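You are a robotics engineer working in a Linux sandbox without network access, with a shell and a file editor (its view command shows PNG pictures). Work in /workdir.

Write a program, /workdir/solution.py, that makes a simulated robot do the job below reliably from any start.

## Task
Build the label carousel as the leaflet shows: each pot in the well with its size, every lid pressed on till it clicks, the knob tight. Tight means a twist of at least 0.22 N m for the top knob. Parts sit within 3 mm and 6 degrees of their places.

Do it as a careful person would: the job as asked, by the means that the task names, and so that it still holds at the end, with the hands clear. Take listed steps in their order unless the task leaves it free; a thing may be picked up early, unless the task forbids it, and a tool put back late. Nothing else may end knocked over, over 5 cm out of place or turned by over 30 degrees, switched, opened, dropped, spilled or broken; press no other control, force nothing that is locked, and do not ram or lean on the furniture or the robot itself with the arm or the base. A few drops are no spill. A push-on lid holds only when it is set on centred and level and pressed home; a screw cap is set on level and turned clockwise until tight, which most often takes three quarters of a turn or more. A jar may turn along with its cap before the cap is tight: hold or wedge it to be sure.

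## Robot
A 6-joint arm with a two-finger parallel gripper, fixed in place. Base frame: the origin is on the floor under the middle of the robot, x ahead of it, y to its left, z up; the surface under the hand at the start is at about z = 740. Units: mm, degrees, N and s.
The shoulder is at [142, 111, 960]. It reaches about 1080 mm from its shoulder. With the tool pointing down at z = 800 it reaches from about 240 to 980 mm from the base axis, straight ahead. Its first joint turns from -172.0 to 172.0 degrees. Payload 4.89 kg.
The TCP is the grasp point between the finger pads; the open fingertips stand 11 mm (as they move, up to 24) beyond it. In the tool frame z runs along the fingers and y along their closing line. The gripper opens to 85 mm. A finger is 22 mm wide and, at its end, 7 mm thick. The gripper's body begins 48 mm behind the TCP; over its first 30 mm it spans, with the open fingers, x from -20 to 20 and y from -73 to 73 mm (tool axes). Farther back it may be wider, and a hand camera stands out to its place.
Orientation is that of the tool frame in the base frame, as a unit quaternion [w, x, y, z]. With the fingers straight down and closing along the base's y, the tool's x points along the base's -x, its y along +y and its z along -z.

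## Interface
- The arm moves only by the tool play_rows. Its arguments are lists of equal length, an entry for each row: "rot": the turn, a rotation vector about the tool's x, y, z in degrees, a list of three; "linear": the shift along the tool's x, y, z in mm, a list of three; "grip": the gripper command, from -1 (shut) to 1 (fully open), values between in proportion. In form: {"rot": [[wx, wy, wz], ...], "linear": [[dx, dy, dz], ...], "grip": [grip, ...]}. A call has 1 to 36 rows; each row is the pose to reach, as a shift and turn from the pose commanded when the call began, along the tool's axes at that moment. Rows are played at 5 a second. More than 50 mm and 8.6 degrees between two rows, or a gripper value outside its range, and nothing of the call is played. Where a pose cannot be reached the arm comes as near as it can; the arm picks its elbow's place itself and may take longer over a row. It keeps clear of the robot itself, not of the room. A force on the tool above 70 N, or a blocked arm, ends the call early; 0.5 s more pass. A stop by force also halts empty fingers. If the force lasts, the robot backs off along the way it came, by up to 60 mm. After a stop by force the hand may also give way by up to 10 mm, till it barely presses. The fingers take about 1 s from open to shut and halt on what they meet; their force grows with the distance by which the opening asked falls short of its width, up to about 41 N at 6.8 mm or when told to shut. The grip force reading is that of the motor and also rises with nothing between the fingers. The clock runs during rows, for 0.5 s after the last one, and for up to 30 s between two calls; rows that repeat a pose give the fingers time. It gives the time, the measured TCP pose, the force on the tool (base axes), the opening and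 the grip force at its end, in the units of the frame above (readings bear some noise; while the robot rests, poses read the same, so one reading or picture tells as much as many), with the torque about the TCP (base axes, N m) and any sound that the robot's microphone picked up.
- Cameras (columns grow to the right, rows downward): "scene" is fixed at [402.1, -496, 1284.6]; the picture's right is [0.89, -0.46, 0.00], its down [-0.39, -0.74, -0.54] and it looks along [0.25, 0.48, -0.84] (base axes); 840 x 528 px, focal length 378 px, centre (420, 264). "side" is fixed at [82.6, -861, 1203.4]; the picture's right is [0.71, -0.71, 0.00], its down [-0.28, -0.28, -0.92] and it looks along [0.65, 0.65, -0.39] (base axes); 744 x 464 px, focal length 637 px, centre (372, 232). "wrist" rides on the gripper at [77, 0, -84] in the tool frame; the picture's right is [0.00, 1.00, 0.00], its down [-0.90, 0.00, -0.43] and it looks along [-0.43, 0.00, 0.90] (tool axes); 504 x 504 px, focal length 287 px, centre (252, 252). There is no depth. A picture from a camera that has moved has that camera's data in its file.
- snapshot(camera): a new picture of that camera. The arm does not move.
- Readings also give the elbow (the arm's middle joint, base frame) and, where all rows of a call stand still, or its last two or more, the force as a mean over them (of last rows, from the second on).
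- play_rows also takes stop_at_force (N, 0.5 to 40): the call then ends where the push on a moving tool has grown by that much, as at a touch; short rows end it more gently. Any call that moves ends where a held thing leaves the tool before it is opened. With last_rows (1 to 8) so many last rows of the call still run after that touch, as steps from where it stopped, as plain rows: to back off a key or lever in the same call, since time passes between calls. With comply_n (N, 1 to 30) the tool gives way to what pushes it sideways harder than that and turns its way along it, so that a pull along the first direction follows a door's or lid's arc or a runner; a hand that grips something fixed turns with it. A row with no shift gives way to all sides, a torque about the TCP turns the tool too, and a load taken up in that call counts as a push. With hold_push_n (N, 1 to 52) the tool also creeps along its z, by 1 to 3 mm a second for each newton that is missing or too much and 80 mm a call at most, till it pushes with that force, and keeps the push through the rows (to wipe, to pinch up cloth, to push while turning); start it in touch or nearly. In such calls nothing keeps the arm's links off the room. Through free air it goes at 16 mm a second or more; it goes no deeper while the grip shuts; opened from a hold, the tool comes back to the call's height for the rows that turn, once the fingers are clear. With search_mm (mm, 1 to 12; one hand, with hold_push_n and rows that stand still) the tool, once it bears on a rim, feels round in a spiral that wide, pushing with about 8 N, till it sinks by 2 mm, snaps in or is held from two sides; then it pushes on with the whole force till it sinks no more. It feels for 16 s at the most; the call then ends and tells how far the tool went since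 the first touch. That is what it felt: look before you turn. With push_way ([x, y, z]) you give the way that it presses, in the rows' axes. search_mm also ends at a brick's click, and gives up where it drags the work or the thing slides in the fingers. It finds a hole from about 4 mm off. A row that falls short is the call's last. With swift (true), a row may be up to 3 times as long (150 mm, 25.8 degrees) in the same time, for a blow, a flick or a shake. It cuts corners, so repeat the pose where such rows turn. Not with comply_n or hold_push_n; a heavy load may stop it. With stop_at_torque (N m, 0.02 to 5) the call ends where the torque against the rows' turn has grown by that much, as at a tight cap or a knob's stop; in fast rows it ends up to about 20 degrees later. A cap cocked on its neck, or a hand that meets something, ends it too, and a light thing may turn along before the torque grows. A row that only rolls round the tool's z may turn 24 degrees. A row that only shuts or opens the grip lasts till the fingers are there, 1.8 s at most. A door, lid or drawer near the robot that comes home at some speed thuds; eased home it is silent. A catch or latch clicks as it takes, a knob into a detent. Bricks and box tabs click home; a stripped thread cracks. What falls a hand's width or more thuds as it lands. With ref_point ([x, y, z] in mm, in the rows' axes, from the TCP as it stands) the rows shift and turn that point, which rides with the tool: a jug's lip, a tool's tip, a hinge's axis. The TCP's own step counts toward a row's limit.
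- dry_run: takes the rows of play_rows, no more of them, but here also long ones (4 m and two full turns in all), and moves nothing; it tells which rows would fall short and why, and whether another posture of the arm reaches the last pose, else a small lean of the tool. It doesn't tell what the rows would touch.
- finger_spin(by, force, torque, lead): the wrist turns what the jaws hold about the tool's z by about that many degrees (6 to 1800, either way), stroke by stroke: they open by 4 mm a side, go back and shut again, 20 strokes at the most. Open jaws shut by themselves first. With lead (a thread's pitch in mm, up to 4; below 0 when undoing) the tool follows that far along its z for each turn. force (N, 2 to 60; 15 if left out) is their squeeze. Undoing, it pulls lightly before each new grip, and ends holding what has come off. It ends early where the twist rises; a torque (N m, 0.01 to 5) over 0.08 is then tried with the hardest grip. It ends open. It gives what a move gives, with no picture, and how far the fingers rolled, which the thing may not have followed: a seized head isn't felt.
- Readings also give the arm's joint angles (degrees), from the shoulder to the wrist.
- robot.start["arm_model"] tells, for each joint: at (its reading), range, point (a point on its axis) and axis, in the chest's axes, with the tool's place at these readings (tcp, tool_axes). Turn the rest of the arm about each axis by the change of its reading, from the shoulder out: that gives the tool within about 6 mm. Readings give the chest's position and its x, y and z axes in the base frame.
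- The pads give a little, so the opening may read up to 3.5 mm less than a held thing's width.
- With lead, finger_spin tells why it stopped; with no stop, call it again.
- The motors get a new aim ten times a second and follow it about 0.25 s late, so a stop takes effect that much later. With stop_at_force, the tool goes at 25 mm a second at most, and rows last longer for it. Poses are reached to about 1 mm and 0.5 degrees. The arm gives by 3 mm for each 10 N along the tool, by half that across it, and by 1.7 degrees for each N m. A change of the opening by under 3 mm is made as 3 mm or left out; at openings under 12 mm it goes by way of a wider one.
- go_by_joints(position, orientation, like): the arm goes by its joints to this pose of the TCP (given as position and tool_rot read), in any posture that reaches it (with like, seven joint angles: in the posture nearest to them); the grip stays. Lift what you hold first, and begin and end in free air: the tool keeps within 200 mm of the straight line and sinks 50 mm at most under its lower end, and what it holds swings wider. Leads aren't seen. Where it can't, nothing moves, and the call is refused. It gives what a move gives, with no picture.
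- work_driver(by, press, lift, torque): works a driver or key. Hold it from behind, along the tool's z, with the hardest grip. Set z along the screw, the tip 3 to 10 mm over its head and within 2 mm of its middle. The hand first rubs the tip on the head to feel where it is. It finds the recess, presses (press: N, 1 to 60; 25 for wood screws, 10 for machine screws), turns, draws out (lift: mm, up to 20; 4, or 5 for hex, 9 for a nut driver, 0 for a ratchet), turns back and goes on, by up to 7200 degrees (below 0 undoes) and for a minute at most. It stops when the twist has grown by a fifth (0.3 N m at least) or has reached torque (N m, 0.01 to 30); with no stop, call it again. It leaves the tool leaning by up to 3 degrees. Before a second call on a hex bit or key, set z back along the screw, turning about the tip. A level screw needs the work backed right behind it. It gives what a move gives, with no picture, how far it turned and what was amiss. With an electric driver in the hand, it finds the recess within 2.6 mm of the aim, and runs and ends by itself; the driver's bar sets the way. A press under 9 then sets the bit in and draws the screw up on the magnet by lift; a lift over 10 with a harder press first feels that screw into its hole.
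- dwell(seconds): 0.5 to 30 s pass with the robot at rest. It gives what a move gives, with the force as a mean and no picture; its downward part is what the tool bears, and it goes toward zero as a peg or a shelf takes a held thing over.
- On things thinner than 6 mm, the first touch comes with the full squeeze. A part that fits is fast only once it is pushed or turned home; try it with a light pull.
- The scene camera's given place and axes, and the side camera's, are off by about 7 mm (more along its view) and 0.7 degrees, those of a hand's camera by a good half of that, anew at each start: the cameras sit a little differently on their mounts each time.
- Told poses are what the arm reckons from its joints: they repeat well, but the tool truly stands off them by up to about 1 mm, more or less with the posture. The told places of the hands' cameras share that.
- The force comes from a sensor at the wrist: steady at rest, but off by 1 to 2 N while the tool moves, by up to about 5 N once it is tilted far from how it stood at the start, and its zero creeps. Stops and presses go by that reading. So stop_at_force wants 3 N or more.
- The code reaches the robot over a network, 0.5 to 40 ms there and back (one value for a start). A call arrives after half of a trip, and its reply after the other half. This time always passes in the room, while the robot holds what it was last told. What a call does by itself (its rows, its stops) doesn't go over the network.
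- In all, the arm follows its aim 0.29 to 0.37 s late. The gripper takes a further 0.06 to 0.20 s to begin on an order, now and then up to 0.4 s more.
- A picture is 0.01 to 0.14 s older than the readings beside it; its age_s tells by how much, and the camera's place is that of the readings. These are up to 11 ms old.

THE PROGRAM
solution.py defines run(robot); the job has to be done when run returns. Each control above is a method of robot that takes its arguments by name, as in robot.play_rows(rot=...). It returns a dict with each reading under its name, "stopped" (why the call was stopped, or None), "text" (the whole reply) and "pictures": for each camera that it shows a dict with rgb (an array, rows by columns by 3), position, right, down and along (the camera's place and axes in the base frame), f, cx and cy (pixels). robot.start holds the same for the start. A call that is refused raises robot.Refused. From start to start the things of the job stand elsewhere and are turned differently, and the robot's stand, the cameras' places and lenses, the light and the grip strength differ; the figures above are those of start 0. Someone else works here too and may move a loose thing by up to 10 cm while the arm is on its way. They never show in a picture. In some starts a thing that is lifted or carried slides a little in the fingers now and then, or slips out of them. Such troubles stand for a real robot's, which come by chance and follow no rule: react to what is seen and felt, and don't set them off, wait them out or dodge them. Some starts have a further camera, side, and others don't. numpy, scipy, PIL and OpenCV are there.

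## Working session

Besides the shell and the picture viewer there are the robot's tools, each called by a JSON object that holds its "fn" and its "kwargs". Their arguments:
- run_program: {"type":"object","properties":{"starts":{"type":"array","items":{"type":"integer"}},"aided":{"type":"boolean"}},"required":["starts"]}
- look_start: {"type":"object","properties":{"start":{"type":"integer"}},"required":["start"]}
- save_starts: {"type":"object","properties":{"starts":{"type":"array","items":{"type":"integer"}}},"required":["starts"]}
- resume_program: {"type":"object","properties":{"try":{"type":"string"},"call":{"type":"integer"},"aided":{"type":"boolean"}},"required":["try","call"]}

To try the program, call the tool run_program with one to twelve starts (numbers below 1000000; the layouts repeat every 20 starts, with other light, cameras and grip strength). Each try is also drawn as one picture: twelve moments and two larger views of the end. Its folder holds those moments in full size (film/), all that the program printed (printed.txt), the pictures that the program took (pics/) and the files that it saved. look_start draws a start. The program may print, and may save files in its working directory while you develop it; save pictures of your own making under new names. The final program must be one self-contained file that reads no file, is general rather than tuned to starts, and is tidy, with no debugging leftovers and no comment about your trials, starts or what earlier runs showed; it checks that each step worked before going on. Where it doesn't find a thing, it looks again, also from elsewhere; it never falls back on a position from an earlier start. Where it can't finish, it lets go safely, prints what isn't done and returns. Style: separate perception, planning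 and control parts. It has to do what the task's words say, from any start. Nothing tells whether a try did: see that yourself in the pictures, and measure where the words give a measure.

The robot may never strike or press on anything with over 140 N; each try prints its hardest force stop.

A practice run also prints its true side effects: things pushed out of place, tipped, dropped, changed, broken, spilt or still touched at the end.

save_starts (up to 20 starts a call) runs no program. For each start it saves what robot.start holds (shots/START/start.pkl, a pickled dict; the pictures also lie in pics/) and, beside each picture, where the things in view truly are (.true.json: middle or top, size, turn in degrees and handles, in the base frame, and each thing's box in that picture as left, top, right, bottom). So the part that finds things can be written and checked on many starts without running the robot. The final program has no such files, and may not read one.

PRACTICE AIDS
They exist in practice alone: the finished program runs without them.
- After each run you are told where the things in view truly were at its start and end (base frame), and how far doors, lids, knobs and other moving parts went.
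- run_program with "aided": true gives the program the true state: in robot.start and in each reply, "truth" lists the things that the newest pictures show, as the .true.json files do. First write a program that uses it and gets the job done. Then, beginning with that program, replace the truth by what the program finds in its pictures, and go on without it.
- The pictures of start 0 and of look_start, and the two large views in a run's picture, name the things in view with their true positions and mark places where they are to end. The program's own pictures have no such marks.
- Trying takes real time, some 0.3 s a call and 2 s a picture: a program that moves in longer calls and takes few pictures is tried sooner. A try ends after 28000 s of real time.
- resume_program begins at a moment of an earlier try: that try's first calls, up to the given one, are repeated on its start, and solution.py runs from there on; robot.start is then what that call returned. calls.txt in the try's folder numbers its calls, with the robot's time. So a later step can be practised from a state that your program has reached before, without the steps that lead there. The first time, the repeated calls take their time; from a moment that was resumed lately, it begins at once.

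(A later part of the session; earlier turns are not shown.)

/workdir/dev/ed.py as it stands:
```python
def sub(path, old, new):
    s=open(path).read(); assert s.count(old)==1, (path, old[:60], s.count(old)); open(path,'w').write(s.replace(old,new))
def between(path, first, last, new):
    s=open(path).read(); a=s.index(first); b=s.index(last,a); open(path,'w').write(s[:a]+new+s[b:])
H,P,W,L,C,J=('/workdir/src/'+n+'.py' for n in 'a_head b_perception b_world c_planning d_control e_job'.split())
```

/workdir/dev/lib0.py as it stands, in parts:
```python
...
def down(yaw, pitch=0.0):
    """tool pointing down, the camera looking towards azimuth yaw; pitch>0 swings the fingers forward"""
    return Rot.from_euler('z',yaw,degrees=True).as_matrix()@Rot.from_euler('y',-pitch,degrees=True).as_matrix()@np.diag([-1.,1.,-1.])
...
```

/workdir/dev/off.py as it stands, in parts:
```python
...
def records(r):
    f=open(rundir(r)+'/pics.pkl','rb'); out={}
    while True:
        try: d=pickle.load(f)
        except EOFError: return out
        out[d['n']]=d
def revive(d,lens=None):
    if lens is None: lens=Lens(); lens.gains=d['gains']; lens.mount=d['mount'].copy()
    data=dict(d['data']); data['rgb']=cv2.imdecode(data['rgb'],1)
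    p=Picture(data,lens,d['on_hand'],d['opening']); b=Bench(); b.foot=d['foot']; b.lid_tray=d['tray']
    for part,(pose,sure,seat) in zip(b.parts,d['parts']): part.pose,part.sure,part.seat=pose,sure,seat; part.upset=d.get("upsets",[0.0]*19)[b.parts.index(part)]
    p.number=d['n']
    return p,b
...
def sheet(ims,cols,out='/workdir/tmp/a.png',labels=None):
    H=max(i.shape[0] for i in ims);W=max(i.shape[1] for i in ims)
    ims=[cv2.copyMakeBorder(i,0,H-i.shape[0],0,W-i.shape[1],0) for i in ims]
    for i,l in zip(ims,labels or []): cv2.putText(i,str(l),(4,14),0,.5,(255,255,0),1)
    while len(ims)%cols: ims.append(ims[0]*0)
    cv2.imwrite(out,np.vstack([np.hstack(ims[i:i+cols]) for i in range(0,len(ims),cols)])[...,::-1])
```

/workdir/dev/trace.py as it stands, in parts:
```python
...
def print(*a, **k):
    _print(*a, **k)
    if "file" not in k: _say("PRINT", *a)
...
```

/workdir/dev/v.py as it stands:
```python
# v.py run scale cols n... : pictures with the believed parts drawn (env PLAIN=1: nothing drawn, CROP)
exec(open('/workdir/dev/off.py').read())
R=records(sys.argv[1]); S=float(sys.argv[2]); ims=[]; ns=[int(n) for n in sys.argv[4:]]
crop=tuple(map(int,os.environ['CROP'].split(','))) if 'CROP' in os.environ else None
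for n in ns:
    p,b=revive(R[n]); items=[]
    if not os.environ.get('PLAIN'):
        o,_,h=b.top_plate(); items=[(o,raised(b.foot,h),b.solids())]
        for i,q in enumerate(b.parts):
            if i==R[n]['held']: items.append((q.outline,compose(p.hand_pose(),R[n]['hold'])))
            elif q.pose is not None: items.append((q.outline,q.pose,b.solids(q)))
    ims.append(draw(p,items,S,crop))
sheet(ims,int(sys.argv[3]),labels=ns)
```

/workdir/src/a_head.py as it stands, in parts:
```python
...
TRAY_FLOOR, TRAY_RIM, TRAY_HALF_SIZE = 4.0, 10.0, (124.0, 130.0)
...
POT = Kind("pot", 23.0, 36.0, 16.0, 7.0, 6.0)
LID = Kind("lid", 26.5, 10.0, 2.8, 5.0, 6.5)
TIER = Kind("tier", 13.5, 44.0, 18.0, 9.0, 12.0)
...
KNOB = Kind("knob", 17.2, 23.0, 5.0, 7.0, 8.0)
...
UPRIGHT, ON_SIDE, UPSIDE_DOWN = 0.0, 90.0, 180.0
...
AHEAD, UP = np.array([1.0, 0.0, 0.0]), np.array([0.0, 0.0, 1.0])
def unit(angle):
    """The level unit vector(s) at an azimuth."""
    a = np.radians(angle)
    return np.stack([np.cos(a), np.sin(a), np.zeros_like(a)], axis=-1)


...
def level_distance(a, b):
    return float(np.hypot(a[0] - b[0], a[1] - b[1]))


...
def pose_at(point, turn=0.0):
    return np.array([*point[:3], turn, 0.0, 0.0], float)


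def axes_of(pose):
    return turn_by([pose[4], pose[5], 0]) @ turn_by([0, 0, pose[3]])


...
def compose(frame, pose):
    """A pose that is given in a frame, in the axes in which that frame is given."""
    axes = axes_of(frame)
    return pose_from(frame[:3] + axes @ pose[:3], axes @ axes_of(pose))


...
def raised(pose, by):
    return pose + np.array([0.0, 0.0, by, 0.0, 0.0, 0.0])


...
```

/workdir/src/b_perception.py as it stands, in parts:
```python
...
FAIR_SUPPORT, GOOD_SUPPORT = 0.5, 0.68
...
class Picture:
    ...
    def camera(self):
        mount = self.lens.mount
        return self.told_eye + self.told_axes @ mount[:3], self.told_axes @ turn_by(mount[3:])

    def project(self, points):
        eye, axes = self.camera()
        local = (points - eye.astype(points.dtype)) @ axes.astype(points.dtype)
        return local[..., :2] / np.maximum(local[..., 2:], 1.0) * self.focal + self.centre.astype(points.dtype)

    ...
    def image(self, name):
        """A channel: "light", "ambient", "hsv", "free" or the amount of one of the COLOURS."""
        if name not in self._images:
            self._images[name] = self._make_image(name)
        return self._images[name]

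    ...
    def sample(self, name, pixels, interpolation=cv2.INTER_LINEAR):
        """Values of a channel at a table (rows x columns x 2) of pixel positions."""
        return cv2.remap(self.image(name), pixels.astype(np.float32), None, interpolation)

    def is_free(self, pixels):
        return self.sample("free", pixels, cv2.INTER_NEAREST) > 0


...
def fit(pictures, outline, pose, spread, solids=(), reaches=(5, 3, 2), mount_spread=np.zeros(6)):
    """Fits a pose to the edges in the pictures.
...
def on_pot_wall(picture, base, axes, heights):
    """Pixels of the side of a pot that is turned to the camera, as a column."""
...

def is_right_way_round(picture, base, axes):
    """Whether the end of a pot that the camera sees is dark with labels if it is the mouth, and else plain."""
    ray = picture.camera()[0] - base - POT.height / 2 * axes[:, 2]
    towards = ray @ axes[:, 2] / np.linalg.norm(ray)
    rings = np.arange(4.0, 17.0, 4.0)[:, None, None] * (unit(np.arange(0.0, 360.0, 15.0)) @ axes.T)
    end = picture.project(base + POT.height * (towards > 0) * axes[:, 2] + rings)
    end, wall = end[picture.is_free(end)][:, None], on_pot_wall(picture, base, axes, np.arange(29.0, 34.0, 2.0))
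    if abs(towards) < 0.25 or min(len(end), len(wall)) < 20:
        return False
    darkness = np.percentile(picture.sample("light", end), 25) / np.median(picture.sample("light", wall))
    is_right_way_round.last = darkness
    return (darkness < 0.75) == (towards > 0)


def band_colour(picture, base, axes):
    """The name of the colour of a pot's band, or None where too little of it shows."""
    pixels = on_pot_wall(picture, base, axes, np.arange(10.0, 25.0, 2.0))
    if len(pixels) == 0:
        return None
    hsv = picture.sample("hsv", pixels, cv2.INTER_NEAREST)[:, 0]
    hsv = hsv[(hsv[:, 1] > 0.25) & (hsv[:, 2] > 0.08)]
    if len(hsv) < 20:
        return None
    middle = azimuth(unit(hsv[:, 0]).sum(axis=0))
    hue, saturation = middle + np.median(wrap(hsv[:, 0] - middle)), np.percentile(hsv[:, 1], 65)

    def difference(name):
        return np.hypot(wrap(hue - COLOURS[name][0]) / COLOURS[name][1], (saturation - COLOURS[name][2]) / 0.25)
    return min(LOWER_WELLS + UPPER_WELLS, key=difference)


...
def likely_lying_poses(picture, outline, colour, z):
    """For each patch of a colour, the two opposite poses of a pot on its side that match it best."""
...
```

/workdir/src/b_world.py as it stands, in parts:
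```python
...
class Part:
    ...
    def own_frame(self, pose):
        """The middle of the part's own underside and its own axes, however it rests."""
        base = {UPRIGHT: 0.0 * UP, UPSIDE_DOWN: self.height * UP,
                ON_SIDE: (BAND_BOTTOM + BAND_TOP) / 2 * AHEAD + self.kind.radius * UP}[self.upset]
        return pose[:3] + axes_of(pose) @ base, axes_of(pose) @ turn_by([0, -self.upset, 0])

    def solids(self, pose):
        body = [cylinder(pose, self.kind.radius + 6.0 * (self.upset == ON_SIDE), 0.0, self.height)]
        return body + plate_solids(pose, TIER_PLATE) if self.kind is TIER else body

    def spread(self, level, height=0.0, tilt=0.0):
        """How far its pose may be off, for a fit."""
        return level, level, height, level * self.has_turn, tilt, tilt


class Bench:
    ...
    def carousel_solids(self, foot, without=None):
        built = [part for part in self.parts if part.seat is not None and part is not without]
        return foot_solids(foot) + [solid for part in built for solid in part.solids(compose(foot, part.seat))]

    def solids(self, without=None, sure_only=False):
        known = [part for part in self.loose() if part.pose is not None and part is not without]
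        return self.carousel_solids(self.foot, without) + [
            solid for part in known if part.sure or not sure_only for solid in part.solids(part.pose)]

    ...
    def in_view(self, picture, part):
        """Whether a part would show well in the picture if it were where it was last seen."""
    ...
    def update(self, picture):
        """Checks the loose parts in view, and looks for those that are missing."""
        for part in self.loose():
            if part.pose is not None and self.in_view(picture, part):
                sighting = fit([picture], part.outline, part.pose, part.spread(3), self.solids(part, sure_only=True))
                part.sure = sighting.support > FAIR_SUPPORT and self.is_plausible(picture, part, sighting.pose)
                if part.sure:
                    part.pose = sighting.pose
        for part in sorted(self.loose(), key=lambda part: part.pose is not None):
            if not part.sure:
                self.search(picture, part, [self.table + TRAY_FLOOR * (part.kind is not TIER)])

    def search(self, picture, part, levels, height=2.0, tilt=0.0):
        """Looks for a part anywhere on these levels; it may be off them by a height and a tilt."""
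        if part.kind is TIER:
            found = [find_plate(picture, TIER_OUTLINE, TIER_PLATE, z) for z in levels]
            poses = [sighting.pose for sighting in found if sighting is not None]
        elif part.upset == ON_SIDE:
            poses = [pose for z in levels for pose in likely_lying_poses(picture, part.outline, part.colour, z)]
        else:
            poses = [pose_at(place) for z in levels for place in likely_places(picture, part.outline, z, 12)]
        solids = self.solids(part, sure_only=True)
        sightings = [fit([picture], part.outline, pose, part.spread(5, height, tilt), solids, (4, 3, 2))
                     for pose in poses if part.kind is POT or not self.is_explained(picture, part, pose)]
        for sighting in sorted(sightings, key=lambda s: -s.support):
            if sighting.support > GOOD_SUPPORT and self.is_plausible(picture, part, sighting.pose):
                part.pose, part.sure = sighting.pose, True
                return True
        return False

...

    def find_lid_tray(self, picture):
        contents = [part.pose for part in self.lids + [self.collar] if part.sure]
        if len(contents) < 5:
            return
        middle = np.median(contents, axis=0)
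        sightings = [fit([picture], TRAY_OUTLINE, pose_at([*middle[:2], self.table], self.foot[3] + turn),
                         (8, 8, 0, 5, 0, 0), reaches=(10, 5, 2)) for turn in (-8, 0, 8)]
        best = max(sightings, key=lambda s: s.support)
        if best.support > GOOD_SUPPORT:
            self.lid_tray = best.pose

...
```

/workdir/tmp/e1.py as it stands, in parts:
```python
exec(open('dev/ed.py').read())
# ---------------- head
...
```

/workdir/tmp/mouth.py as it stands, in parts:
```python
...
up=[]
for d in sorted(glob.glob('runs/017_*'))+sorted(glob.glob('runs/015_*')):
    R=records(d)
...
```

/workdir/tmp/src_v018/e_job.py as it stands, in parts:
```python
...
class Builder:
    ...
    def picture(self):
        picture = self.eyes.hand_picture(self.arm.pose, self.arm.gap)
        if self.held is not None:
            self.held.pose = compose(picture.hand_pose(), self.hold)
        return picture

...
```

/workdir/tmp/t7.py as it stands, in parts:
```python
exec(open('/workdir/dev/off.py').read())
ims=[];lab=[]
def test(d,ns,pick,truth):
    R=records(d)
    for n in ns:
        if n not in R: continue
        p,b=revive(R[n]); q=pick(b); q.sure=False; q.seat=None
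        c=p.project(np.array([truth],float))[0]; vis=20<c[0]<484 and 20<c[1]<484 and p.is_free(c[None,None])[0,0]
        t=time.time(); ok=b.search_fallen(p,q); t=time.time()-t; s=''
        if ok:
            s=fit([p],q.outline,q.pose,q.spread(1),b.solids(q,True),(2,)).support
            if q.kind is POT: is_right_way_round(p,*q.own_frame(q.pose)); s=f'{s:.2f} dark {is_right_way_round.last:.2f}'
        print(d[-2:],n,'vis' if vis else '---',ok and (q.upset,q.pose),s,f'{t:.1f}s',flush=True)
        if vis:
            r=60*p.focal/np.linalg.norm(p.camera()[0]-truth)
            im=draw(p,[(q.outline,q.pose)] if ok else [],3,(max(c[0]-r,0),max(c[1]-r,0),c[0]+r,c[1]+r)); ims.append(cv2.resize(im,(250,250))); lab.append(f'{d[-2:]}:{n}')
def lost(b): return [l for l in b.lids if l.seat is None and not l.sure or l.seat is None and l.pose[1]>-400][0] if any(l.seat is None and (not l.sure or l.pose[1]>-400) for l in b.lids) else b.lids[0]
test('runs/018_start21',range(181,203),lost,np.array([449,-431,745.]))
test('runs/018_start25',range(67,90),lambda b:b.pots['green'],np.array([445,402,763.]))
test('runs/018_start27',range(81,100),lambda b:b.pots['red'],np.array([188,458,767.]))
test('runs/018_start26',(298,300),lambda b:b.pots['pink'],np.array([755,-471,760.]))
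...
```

View /workdir/tmp/a.png

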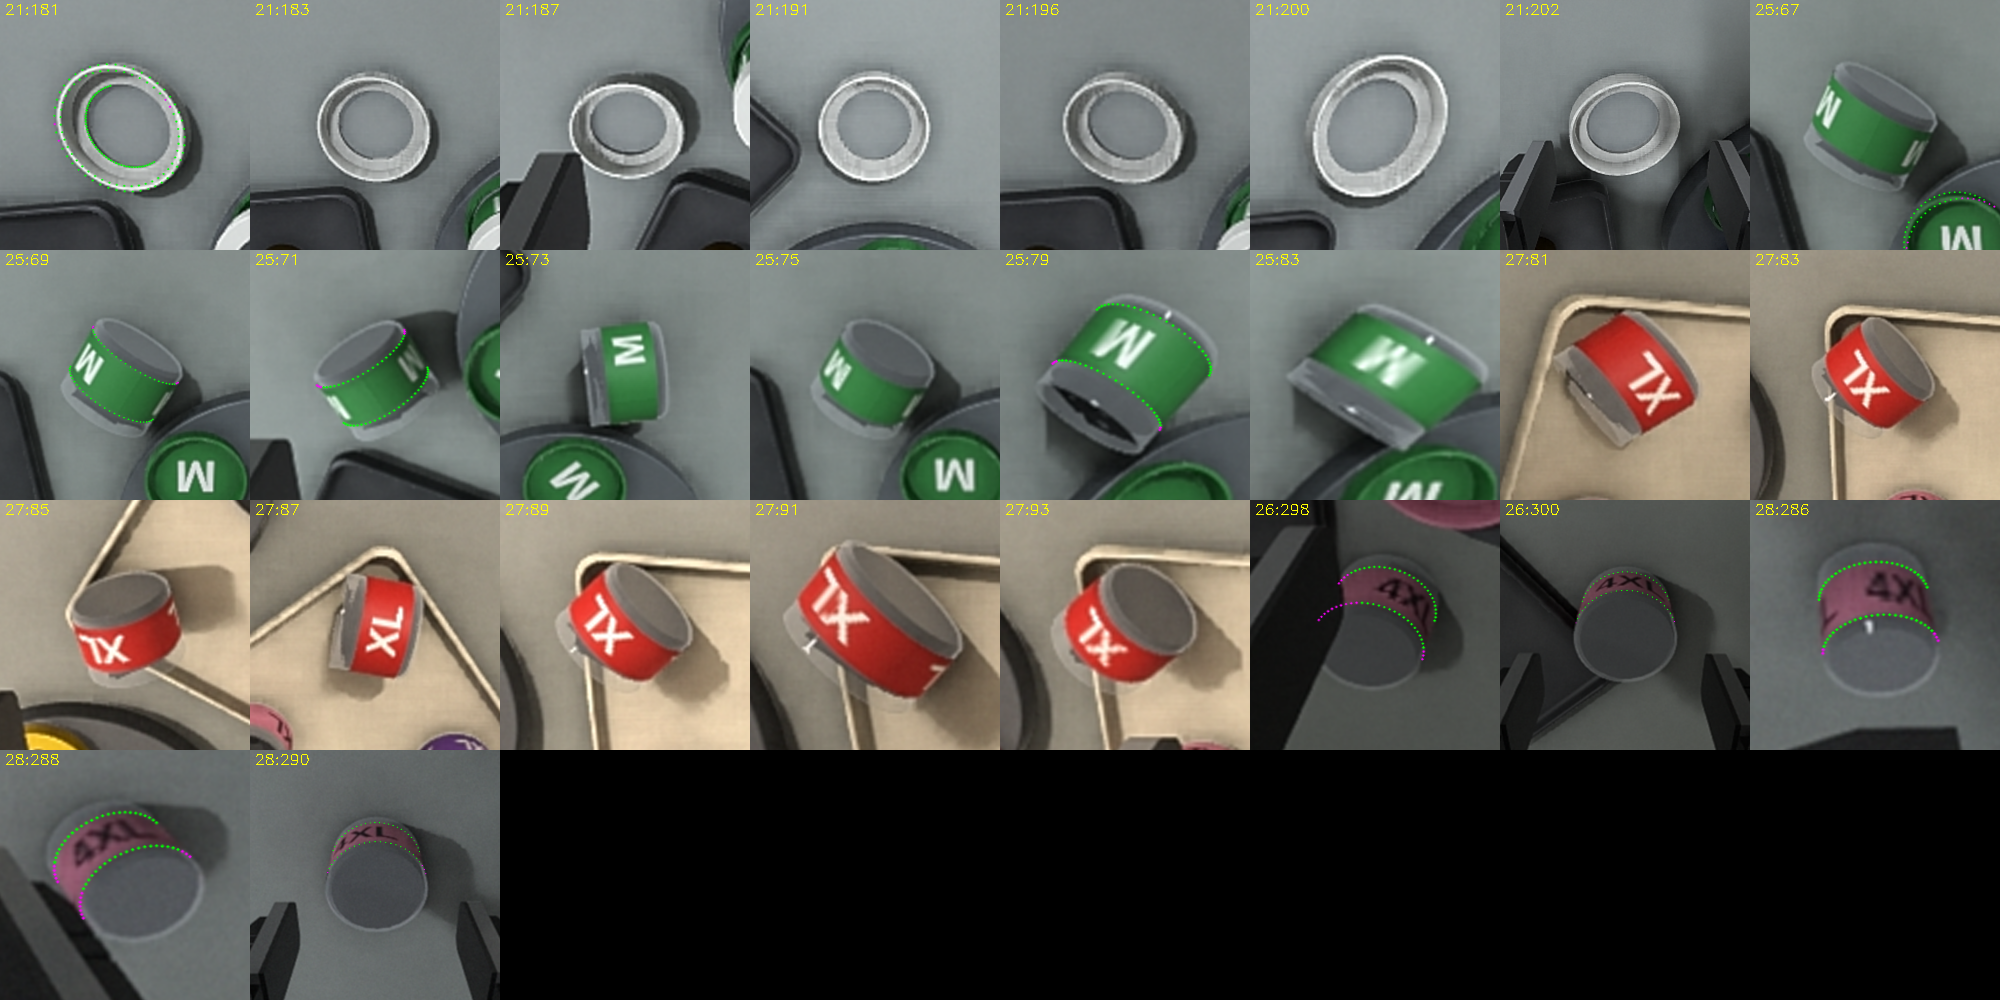

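```bash
cd /workdir && cat > tmp/t8.py <<'E'
exec(open('/workdir/dev/off.py').read())
ims=[]
for d,ns,c in (('runs/018_start27',(83,85,89),'red'),('runs/018_start25',(75,),'green')):
  R=records(d)
  for n in ns:
    p,b=revive(R[n]); q=b.pots[c]; q.upset=ON_SIDE
    ims.append(cv2.cvtColor(np.clip(p.image(c)/p.image('ambient')*400,0,255).astype(np.uint8),cv2.COLOR_GRAY2RGB))
    for pose in likely_lying_poses(p,q.outline,c,742):
        s=fit([p],q.outline,pose,q.spread(5,7,10),b.solids(q,True),(4,3,2)); is_right_way_round.last=-1
        print(n,pose,s.pose,round(s.support,2),band_colour(p,*q.own_frame(s.pose)),is_right_way_round(p,*q.own_frame(s.pose)),round(is_right_way_round.last,2))
sheet(ims,4)
v=[]
for d in sorted(glob.glob('runs/017_*'))+sorted(glob.glob('runs/015_*')):
    R=records(d)
    for n in [n for n in R if R[n]['gains'] is not None][::6]:
        p,b=revive(R[n])
        for q in b.lids:
            if q.sure and q.pose is not None and R[n]['held']!=b.parts.index(q) and b.in_view(p,q):
                px=p.project(q.pose[:3]+10*UP+22*unit(np.arange(0,360,10.))[None]); v.append(np.percentile(p.sample('light',px)[p.is_free(px)],70))
print(len(v),np.percentile(v,[0,0.5,1,5,50,95]))
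R=records('runs/018_start21')
for n,pose in ((183,[536.8,-265.9,744]),(187,[518.1,-290.6,755.8]),(367,[533.8,-338.8,744.8])):
    p,b=revive(R[n]); px=p.project(np.array(pose)+10*UP+22*unit(np.arange(0,360,10.))[None]); print(n,np.percentile(p.sample('light',px)[p.is_free(px)],[30,50,70]))
E
python tmp/t8.py
```

```text
83 [185.18 459.55 742.    50.     0.     0.  ] [185.55 458.83 742.1   43.49   2.13   2.13] 0.98 red False 0.98
83 [185.18 459.55 742.   230.     0.     0.  ] [185.55 458.83 742.1  223.49   2.13   2.13] 0.98 red False 0.62
83 [335.64 508.21 742.   130.     0.     0.  ] [335.36 508.6  742.03 127.5    0.52   0.5 ] 0.32 yellow False -1
83 [335.64 508.21 742.   310.     0.     0.  ] [335.36 508.6  742.03 307.5    0.52   0.5 ] 0.32 yellow False -1
83 [285.31 532.12 742.    50.     0.     0.  ] [284.89 532.12 745.67  44.99   5.29  -5.37] 0.59 red True 0.57
83 [285.31 532.12 742.   230.     0.     0.  ] [284.89 532.12 745.67 224.99   5.29  -5.37] 0.59 red False 0.49
85 [187.76 457.55 742.    40.     0.     0.  ] [187.34 458.02 742.25  43.28   0.45  -0.81] 0.97 red False 0.97
85 [187.76 457.55 742.   220.     0.     0.  ] [187.34 458.01 742.24 223.28   0.44  -0.81] 0.97 red False 0.58
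85 [137.96 532.51 742.   160.     0.     0.  ] [136.02 531.89 738.45 162.78   2.64   1.19] 0.2 pink True 1.14
85 [137.96 532.51 742.   340.     0.     0.  ] [136.02 531.89 738.45 342.78   2.64   1.19] 0.2 pink False 1.0
85 [275.33 540.14 742.    60.     0.     0.  ] [275.08 541.07 743.77  56.42   2.78  -2.34] 0.45 red False 0.85
85 [275.33 540.14 742.   240.     0.     0.  ] [275.08 541.07 743.77 236.42   2.79  -2.34] 0.45 red False 0.57
85 [269.72 667.93 742.    20.     0.     0.  ] [267.64 669.74 738.31  20.93  -9.39  14.73] 0.59 orange True 0.65
85 [269.72 667.93 742.   200.     0.     0.  ] [267.64 669.74 738.31 200.93  -9.39  14.73] 0.59 orange True 0.86
89 [187.56 457.41 742.    40.     0.     0.  ] [187.15 458.02 741.51  43.22  -0.15  -0.79] 0.98 red False 0.94
89 [187.56 457.41 742.   220.     0.     0.  ] [187.15 458.02 741.51 223.22  -0.15  -0.79] 0.98 red False 0.6
89 [284.31 536.85 742.    60.     0.     0.  ] [283.47 537.81 743.44  56.23   0.93  -2.22] 0.6 red True 0.61
89 [284.31 536.85 742.   240.     0.     0.  ] [283.47 537.81 743.44 236.23   0.93  -2.22] 0.6 red True 0.83
89 [152.92 523.35 742.    20.     0.     0.  ] [151.03 525.35 742.58  18.47  -3.37  -2.33] 0.15 pink False 1.06
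89 [152.92 523.35 742.   200.     0.     0.  ] [151.03 525.35 742.58 198.47  -3.37  -2.33] 0.15 pink True 1.37
75 [444.36 401.49 742.    60.     0.     0.  ] [444.17 400.33 740.24  54.36   0.64   1.9 ] 0.91 green False 0.98
75 [444.36 401.49 742.   240.     0.     0.  ] [444.17 400.33 740.24 234.36   0.64   1.9 ] 0.91 green False 0.67
75 [414.42 455.49 742.    60.     0.     0.  ] [414.3  456.45 744.41  63.29  -0.11  -0.96] 0.57 green False 0.86
75 [414.42 455.49 742.   240.     0.     0.  ] [414.3  456.45 744.41 243.29  -0.11  -0.96] 0.57 green True 0.83
385 [0.23 0.25 0.26 0.31 0.77 0.86]
183 [0.13 0.15 0.37]
187 [0.12 0.15 0.3 ]
367 [0.22 0.23 0.28]
```

View /workdir/tmp/a.png

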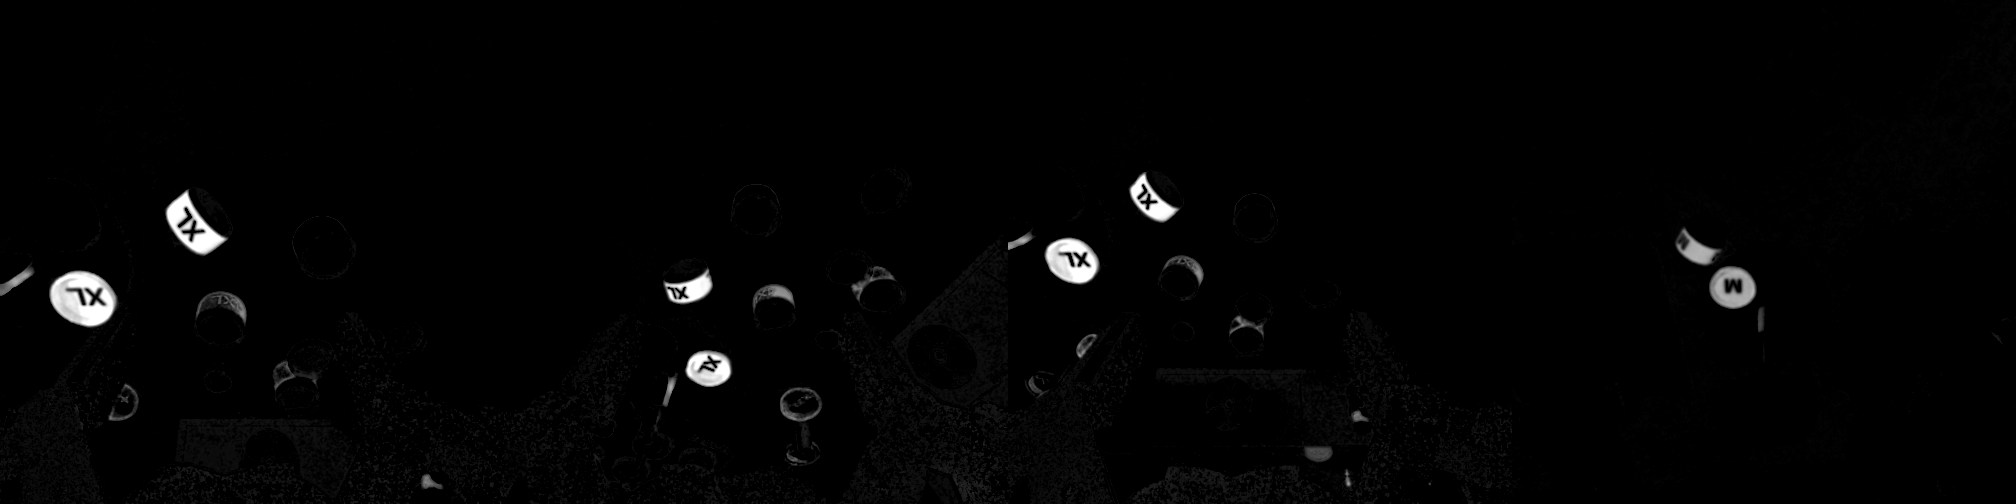

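```bash
cd /workdir && cat > tmp/e2.py <<'E'
exec(open('dev/ed.py').read())
between(P,'def is_right_way_round','def band_colour','''def on_rings(picture, middle, axes, radii):
    """Pixels of circles round an axis, as a column."""
    pixels = picture.project(middle + np.array(radii)[:, None, None] * (unit(np.arange(0.0, 360.0, 15.0)) @ axes.T))
    return pixels[picture.is_free(pixels)][:, None]


def is_right_way_round(picture, base, axes):
    """Whether the end of a pot that the camera sees is dark with labels if it is the mouth, and else plain grey."""
    ray = picture.camera()[0] - base - POT.height / 2 * axes[:, 2]
    towards = ray @ axes[:, 2] / np.linalg.norm(ray)
    end = on_rings(picture, base + POT.height * (towards > 0) * axes[:, 2], axes, (4.0, 8.0, 12.0, 16.0))
    wall = on_pot_wall(picture, base, axes, np.array([29.0, 31.0, 33.0] if towards > 0 else [0.5, 1.5, 2.5]))
    if abs(towards) < 0.25 or min(len(end), len(wall)) < 20:
        return False
    dark = np.percentile(picture.sample("light", end), 25) < 0.75 * np.median(picture.sample("light", wall))
    is_right_way_round.last = np.percentile(picture.sample("light", end), 25) / np.median(picture.sample("light", wall))
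    return dark if towards > 0 else not dark and np.median(picture.sample("hsv", end)[..., 1]) < 0.35


def has_white_rim(picture, pose):
    """Whether a lid's rim is brighter than what shows through its window."""
    rim, window = (on_rings(picture, compose(pose, pose_at(LID.height * UP))[:3], axes_of(pose), radii)
                   for radii in ((21.0, 23.0), (5.0, 10.0)))
    has_white_rim.last = min(len(rim), len(window)) > 0 and np.median(picture.sample("light", rim)) / np.median(picture.sample("light", window))
    return (min(len(rim), len(window)) > 0
            and np.median(picture.sample("light", rim)) > 1.1 * np.median(picture.sample("light", window)))


''')
sub(W,'''            if not part.sure:
                self.search(picture, part, [self.table + TRAY_FLOOR * (part.kind is not TIER)])
''','''            if not part.sure and part.upset == UPRIGHT:
                sighting = self.search(picture, part, [self.table + TRAY_FLOOR * (part.kind is not TIER)])
                if sighting is not None:
                    part.pose, part.sure = sighting.pose, True
''')
between(W,'''        for sighting in sorted(sightings, key=lambda s: -s.support):''','    def find_lid_tray','''        return max((s for s in sightings if s.support > GOOD_SUPPORT and self.is_plausible(picture, part, s.pose)),
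                   key=lambda s: s.support, default=None)

    def search_fallen(self, picture, part):
        """Looks for a part that may rest on other things, tilted, on its side or upside down."""
        levels = self.table + np.array([2.0, 16.0, 28.0, 42.0, 54.0, 72.0, 84.0, 100.0, 112.0])
        found = {}
        for part.upset in part.outlines:
            sighting = self.search(picture, part, levels, 7.0, 10.0)
            if sighting is not None:
                found[part.upset] = sighting
        part.upset = max(found, key=lambda upset: found[upset].support, default=UPRIGHT)
        if found:
            part.pose, part.sure = found[part.upset].pose, True

    def is_explained(self, picture, part, pose):
        """Whether another part shows at that spot of the picture and could be mistaken for this one."""
        alike = (POT, LID) if part.kind is KNOB else (part.kind,)
        eye, top = picture.camera()[0], raised(pose, part.height)[:3]
        ray = (top - eye) / np.linalg.norm(top - eye)
        return any(np.linalg.norm(np.cross(raised(other.pose, other.height)[:3] - eye, ray)) < 0.8 * other.kind.radius
                   for other in self.parts if other is not part and other.sure and other.kind in alike)

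    def is_plausible(self, picture, part, pose):
        middle = raised(pose, part.height / 2)
        if pose[2] < self.table - 6.0 or any(
                level_distance(middle, solid) < solid.radius and solid.bottom < middle[2] < solid.top - 6.0
                for solid in self.carousel_solids(self.foot, part)):
            return False
        if part.kind is POT:
            frame = part.own_frame(pose)
            return band_colour(picture, *frame) == part.colour and is_right_way_round(picture, *frame)
        return (part.kind is not LID or has_white_rim(picture, pose)) and not self.is_explained(picture, part, pose)

''')
sub('tmp/t7.py',"ok=b.search_fallen(p,q);","b.search_fallen(p,q); ok=q.sure;")
sub('tmp/t7.py',"def lost(b): return","def lost(b):\n    for l in b.lids: l.sure=True\n    return min((l for l in b.lids if l.seat is None),key=lambda l:np.hypot(l.pose[0]-490,l.pose[1]+340))\ndef _x(b): return")
sub('tmp/t7.py',"            if q.kind is POT:","            if q.kind is LID: has_white_rim(p,q.pose); u=q.upset; q.upset=180-u; o=fit([p],q.outline,pose_at(q.pose),q.spread(3),b.solids(q,True)).support; q.upset=u; s=f'{s:.2f} rim {has_white_rim.last:.2f} other {o:.2f}'\n            if q.kind is POT:")
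E
python tmp/e2.py && python tmp/t7.py | grep -v -e "--- False"; cat > tmp/t9.py <<'E'
exec(open('/workdir/dev/off.py').read())
v=[];o=[];bad=[]
for d in sorted(glob.glob('runs/017_*'))+sorted(glob.glob('runs/015_*')):
    R=records(d)
    for n in [n for n in R if R[n]['gains'] is not None][::4]:
        p,b=revive(R[n])
        for q in b.lids+list(b.pots.values()):
            if q.sure and q.seat is None and R[n]['held']!=b.parts.index(q) and b.in_view(p,q):
                s=fit([p],q.outline,q.pose,q.spread(3),b.solids(q,True))
                if s.support<0.5: continue
                if q.kind is LID:
                    has_white_rim(p,s.pose); v.append((has_white_rim.last,s.support,fit([p],q.outlines[180],q.pose,q.spread(3),b.solids(q,True)).support))
                else:
                    is_right_way_round.last=-1; ok=is_right_way_round(p,*q.own_frame(s.pose)); o.append(is_right_way_round.last)
                    if not ok: bad.append((d[-2:],n,q.colour,round(float(o[-1]),2)))
pc=[0,0.5,1,5,50,95,99,100]
print(len(v),np.percentile(v,pc,axis=0).T); print(len(o),np.percentile(o,pc),bad)
R=records('runs/018_start21')
for n,pose in ((183,[536.8,-265.9,744]),(187,[518.1,-290.6,755.8]),(367,[533.8,-338.8,744.8])):
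    p,b=revive(R[n]); has_white_rim(p,pose_at(pose)); print(n,has_white_rim.last)
E
python tmp/t9.py
```

```text
21 181 vis (180.0, array([ 449.91, -431.9 ,  740.4 ,    0.  ,   -2.57,   -1.54])) 0.97 rim 1.14 other 0.53 5.4s
21 183 vis (180.0, array([ 449.98, -431.87,  740.16,    0.  ,   -2.16,   -2.7 ])) 0.99 rim 1.15 other 0.55 5.3s
21 187 vis (180.0, array([ 449.81, -432.21,  739.73,    0.  ,   -2.42,   -0.96])) 0.93 rim 1.11 other 0.38 5.0s
21 191 vis (0.0, array([ 529.8 , -252.45,  744.01,    0.  ,    0.23,    2.73])) 1.00 rim 1.49 other 0.75 5.2s
21 196 vis (0.0, array([ 539.99, -283.38,  744.72,    0.  ,   -0.64,    5.39])) 1.00 rim 1.93 other 0.80 5.2s
21 198 --- (180.0, array([ 507.4 , -318.39,  747.1 ,    0.  ,   -3.44,    8.61])) 0.80 rim 1.30 other 0.81 4.0s
21 200 vis (180.0, array([ 449.35, -431.33,  740.12,    0.  ,    3.4 ,   -0.31])) 0.95 rim 1.21 other 0.53 4.3s
21 202 vis False  3.5s
25 67 vis (90.0, array([444.36, 400.85, 738.96, 234.94,   0.78,   2.6 ])) 0.95 dark 1.20 4.2s
25 69 vis (90.0, array([444.66, 400.68, 739.18, 234.65,   0.34,   1.43])) 0.93 dark 1.14 4.3s
25 71 vis (90.0, array([443.37, 399.41, 741.34, 233.32,  -0.77,   1.32])) 0.89 dark 1.17 4.5s
25 73 vis False  4.2s
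25 75 vis (90.0, array([444.48, 400.11, 740.03, 234.31,  -0.11,   1.09])) 0.91 dark 1.02 4.3s
25 79 vis (90.0, array([447.86, 398.98, 740.12, 234.38,  -2.91,  -5.95])) 0.91 dark 0.48 4.4s
25 83 vis False  4.6s
27 81 vis (90.0, array([200.09, 449.93, 753.14,  40.43, -12.92, -16.32])) 0.86 dark 0.94 5.4s
27 83 vis (90.0, array([185.59, 458.89, 742.02, 223.48,   2.17,   2.09])) 1.00 dark 0.95 5.1s
27 85 vis (90.0, array([187.42, 458.03, 742.18, 223.29,   0.41,  -0.87])) 0.95 dark 0.96 6.0s
27 87 vis (90.0, array([198.91, 459.11, 762.55,  38.95,   5.68,  -8.17])) 0.71 dark 1.01 4.8s
27 89 vis (90.0, array([187.29, 458.02, 741.36, 223.27,  -0.29,  -0.96])) 0.98 dark 0.95 5.0s
27 91 vis (90.0, array([187.29, 457.21, 741.49, 223.03,  -0.81,  -0.94])) 0.97 dark 1.09 4.8s
27 93 vis (90.0, array([186.18, 458.23, 742.21, 223.57,   1.26,   0.96])) 0.95 dark 0.77 5.1s
26 298 vis (180.0, array([ 751.98, -469.18,  741.44,    0.  ,    1.64,    0.78])) 0.93 dark 1.22 4.1s
26 300 vis (180.0, array([ 754.23, -470.27,  739.32,    0.  ,    0.9 ,    0.92])) 0.96 dark 0.95 3.7s
28 286 vis (180.0, array([371.38, 806.79, 740.74,   0.  ,  -0.98,  -0.09])) 0.92 dark 1.17 4.6s
28 288 vis (180.0, array([370.26, 807.74, 740.01,   0.  ,  -1.7 ,   0.69])) 0.94 dark 1.14 5.0s
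28 290 vis (180.0, array([370.56, 810.77, 739.02,   0.  ,  -1.23,   0.4 ])) 0.92 dark 0.98 4.0s
394 [[1.51 1.61 1.63 1.73 2.5  2.7  2.75 2.8 ]
 [0.7  0.83 0.88 0.94 0.98 1.   1.   1.  ]
 [0.16 0.17 0.19 0.23 0.36 0.4  0.45 0.75]]
464 [-1.   -1.   -1.   -1.    0.45  0.59  0.63  0.64] [('33', 50, 'pink', -1.0), ('33', 232, 'orange', -1.0), ('33', 265, 'teal', -1.0), ('34', 50, 'pink', -1.0), ('35', 50, 'pink', -1.0), ('35', 171, 'pink', -1.0), ('36', 94, 'orange', -1.0), ('36', 230, 'pink', -1.0), ('36', 239, 'purple', -1.0), ('36', 239, 'pink', -1.0), ('36', 259, 'orange', -1.0), ('36', 303, 'orange', -1.0), ('37', 50, 'pink', -1.0), ('38', 75, 'pink', -1.0), ('38', 230, 'orange', -1.0), ('39', 250, 'purple', -1.0), ('40', 50, 'pink', -1.0), ('40', 230, 'orange', -1.0), ('41', 26, 'pink', -1.0), ('41', 73, 'pink', -1.0), ('41', 87, 'orange', -1.0), ('41', 204, 'purple', -1.0), ('42', 79, 'orange', -1.0), ('42', 219, 'orange', -1.0), ('43', 26, 'pink', -1.0), ('43', 98, 'orange', -1.0), ('43', 260, 'purple', -1.0), ('25', 49, 'pink', -1.0), ('27', 76, 'orange', -1.0), ('27', 201, 'purple', -1.0), ('28', 49, 'pink', -1.0), ('31', 49, 'pink', -1.0), ('32', 229, 'purple', -1.0), ('32', 265, 'orange', -1.0)]
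183 0.92969674
187 0.96016854
367 2.755007
```

```bash
cd /workdir && python dev/v.py runs/018_start21 1.2 3 191 196 198; sed -n '/^\[189 /,/^\[200 /p' runs/018_start21/log.txt | cut -c1-150 | grep -v "fit <"
```

```text
[189  290.4]   snap wrist
[190  293.4]   play n11  [ 437.1 -447.1  939.4   44.9    0.2    0.2] F [-0.12, -0.92, -0.18] Tz 0.0 gap 62.7 0.1
[191  293.4]   snap wrist
[191  293.4] search lid [ 529.1 -253.1  744.4    0.     0.     0. ] levels 1 (0.3s)
[191  293.4] update unsure:  (0.3s)
[191  293.4] plan_grasp lid at [ 529.1 -253.1  744.4    0.     0.     0. ] -> [ 529.1 -253.1  767.6  -80.1    0.     0. ] open 63.0 room -10.3 (0.1s)
[192  296.7]   play n11  [ 500.1 -313.7  866.5  -41.     0.2    0.4] F [-0.5, -0.3, 0.3] Tz 0.01 gap 62.7 0.1
[193  300.1]   play n10  [ 523.7 -254.5  801.4  -80.9   -1.1    2.4] F [-18.96, 3.15, 35.63] Tz -0.29 gap 68.9 20.0
[194  300.1]   snap wrist
[195  303.6]   play n14  [ 393.6 -318.2  951.2   -4.8    0.3   -2.2] F [-0.21, -0.73, 0.12] Tz 0.0 gap 63.6 0.1
[196  303.6]   snap wrist
[196  303.6] search lid [ 539.1 -283.5  744.5    0.     0.     0. ] levels 1 (0.2s)
[196  303.6] update unsure:  (0.3s)
[196  303.6] plan_grasp lid at [ 539.1 -283.5  744.5    0.     0.     0. ] -> [ 539.1 -283.5  767.7  -80.1    0.     0. ] open 63.0 room -37.8 (0.1s)
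[197  308.4]   play n15  [ 535.1 -283.5  804.8  -79.9   -0.3    1.6] F [-11.8, 5.54, 39.63] Tz 0.04 gap 69.5 16.8
[198  308.4]   snap wrist
[199  312.3]   play n16  [ 494.3 -577.5  952.3   -5.2    0.5   -0.7] F [-0.61, -1.25, 0.11] Tz 0.0 gap 63.6 0.1
[200  312.3]   snap wrist
```

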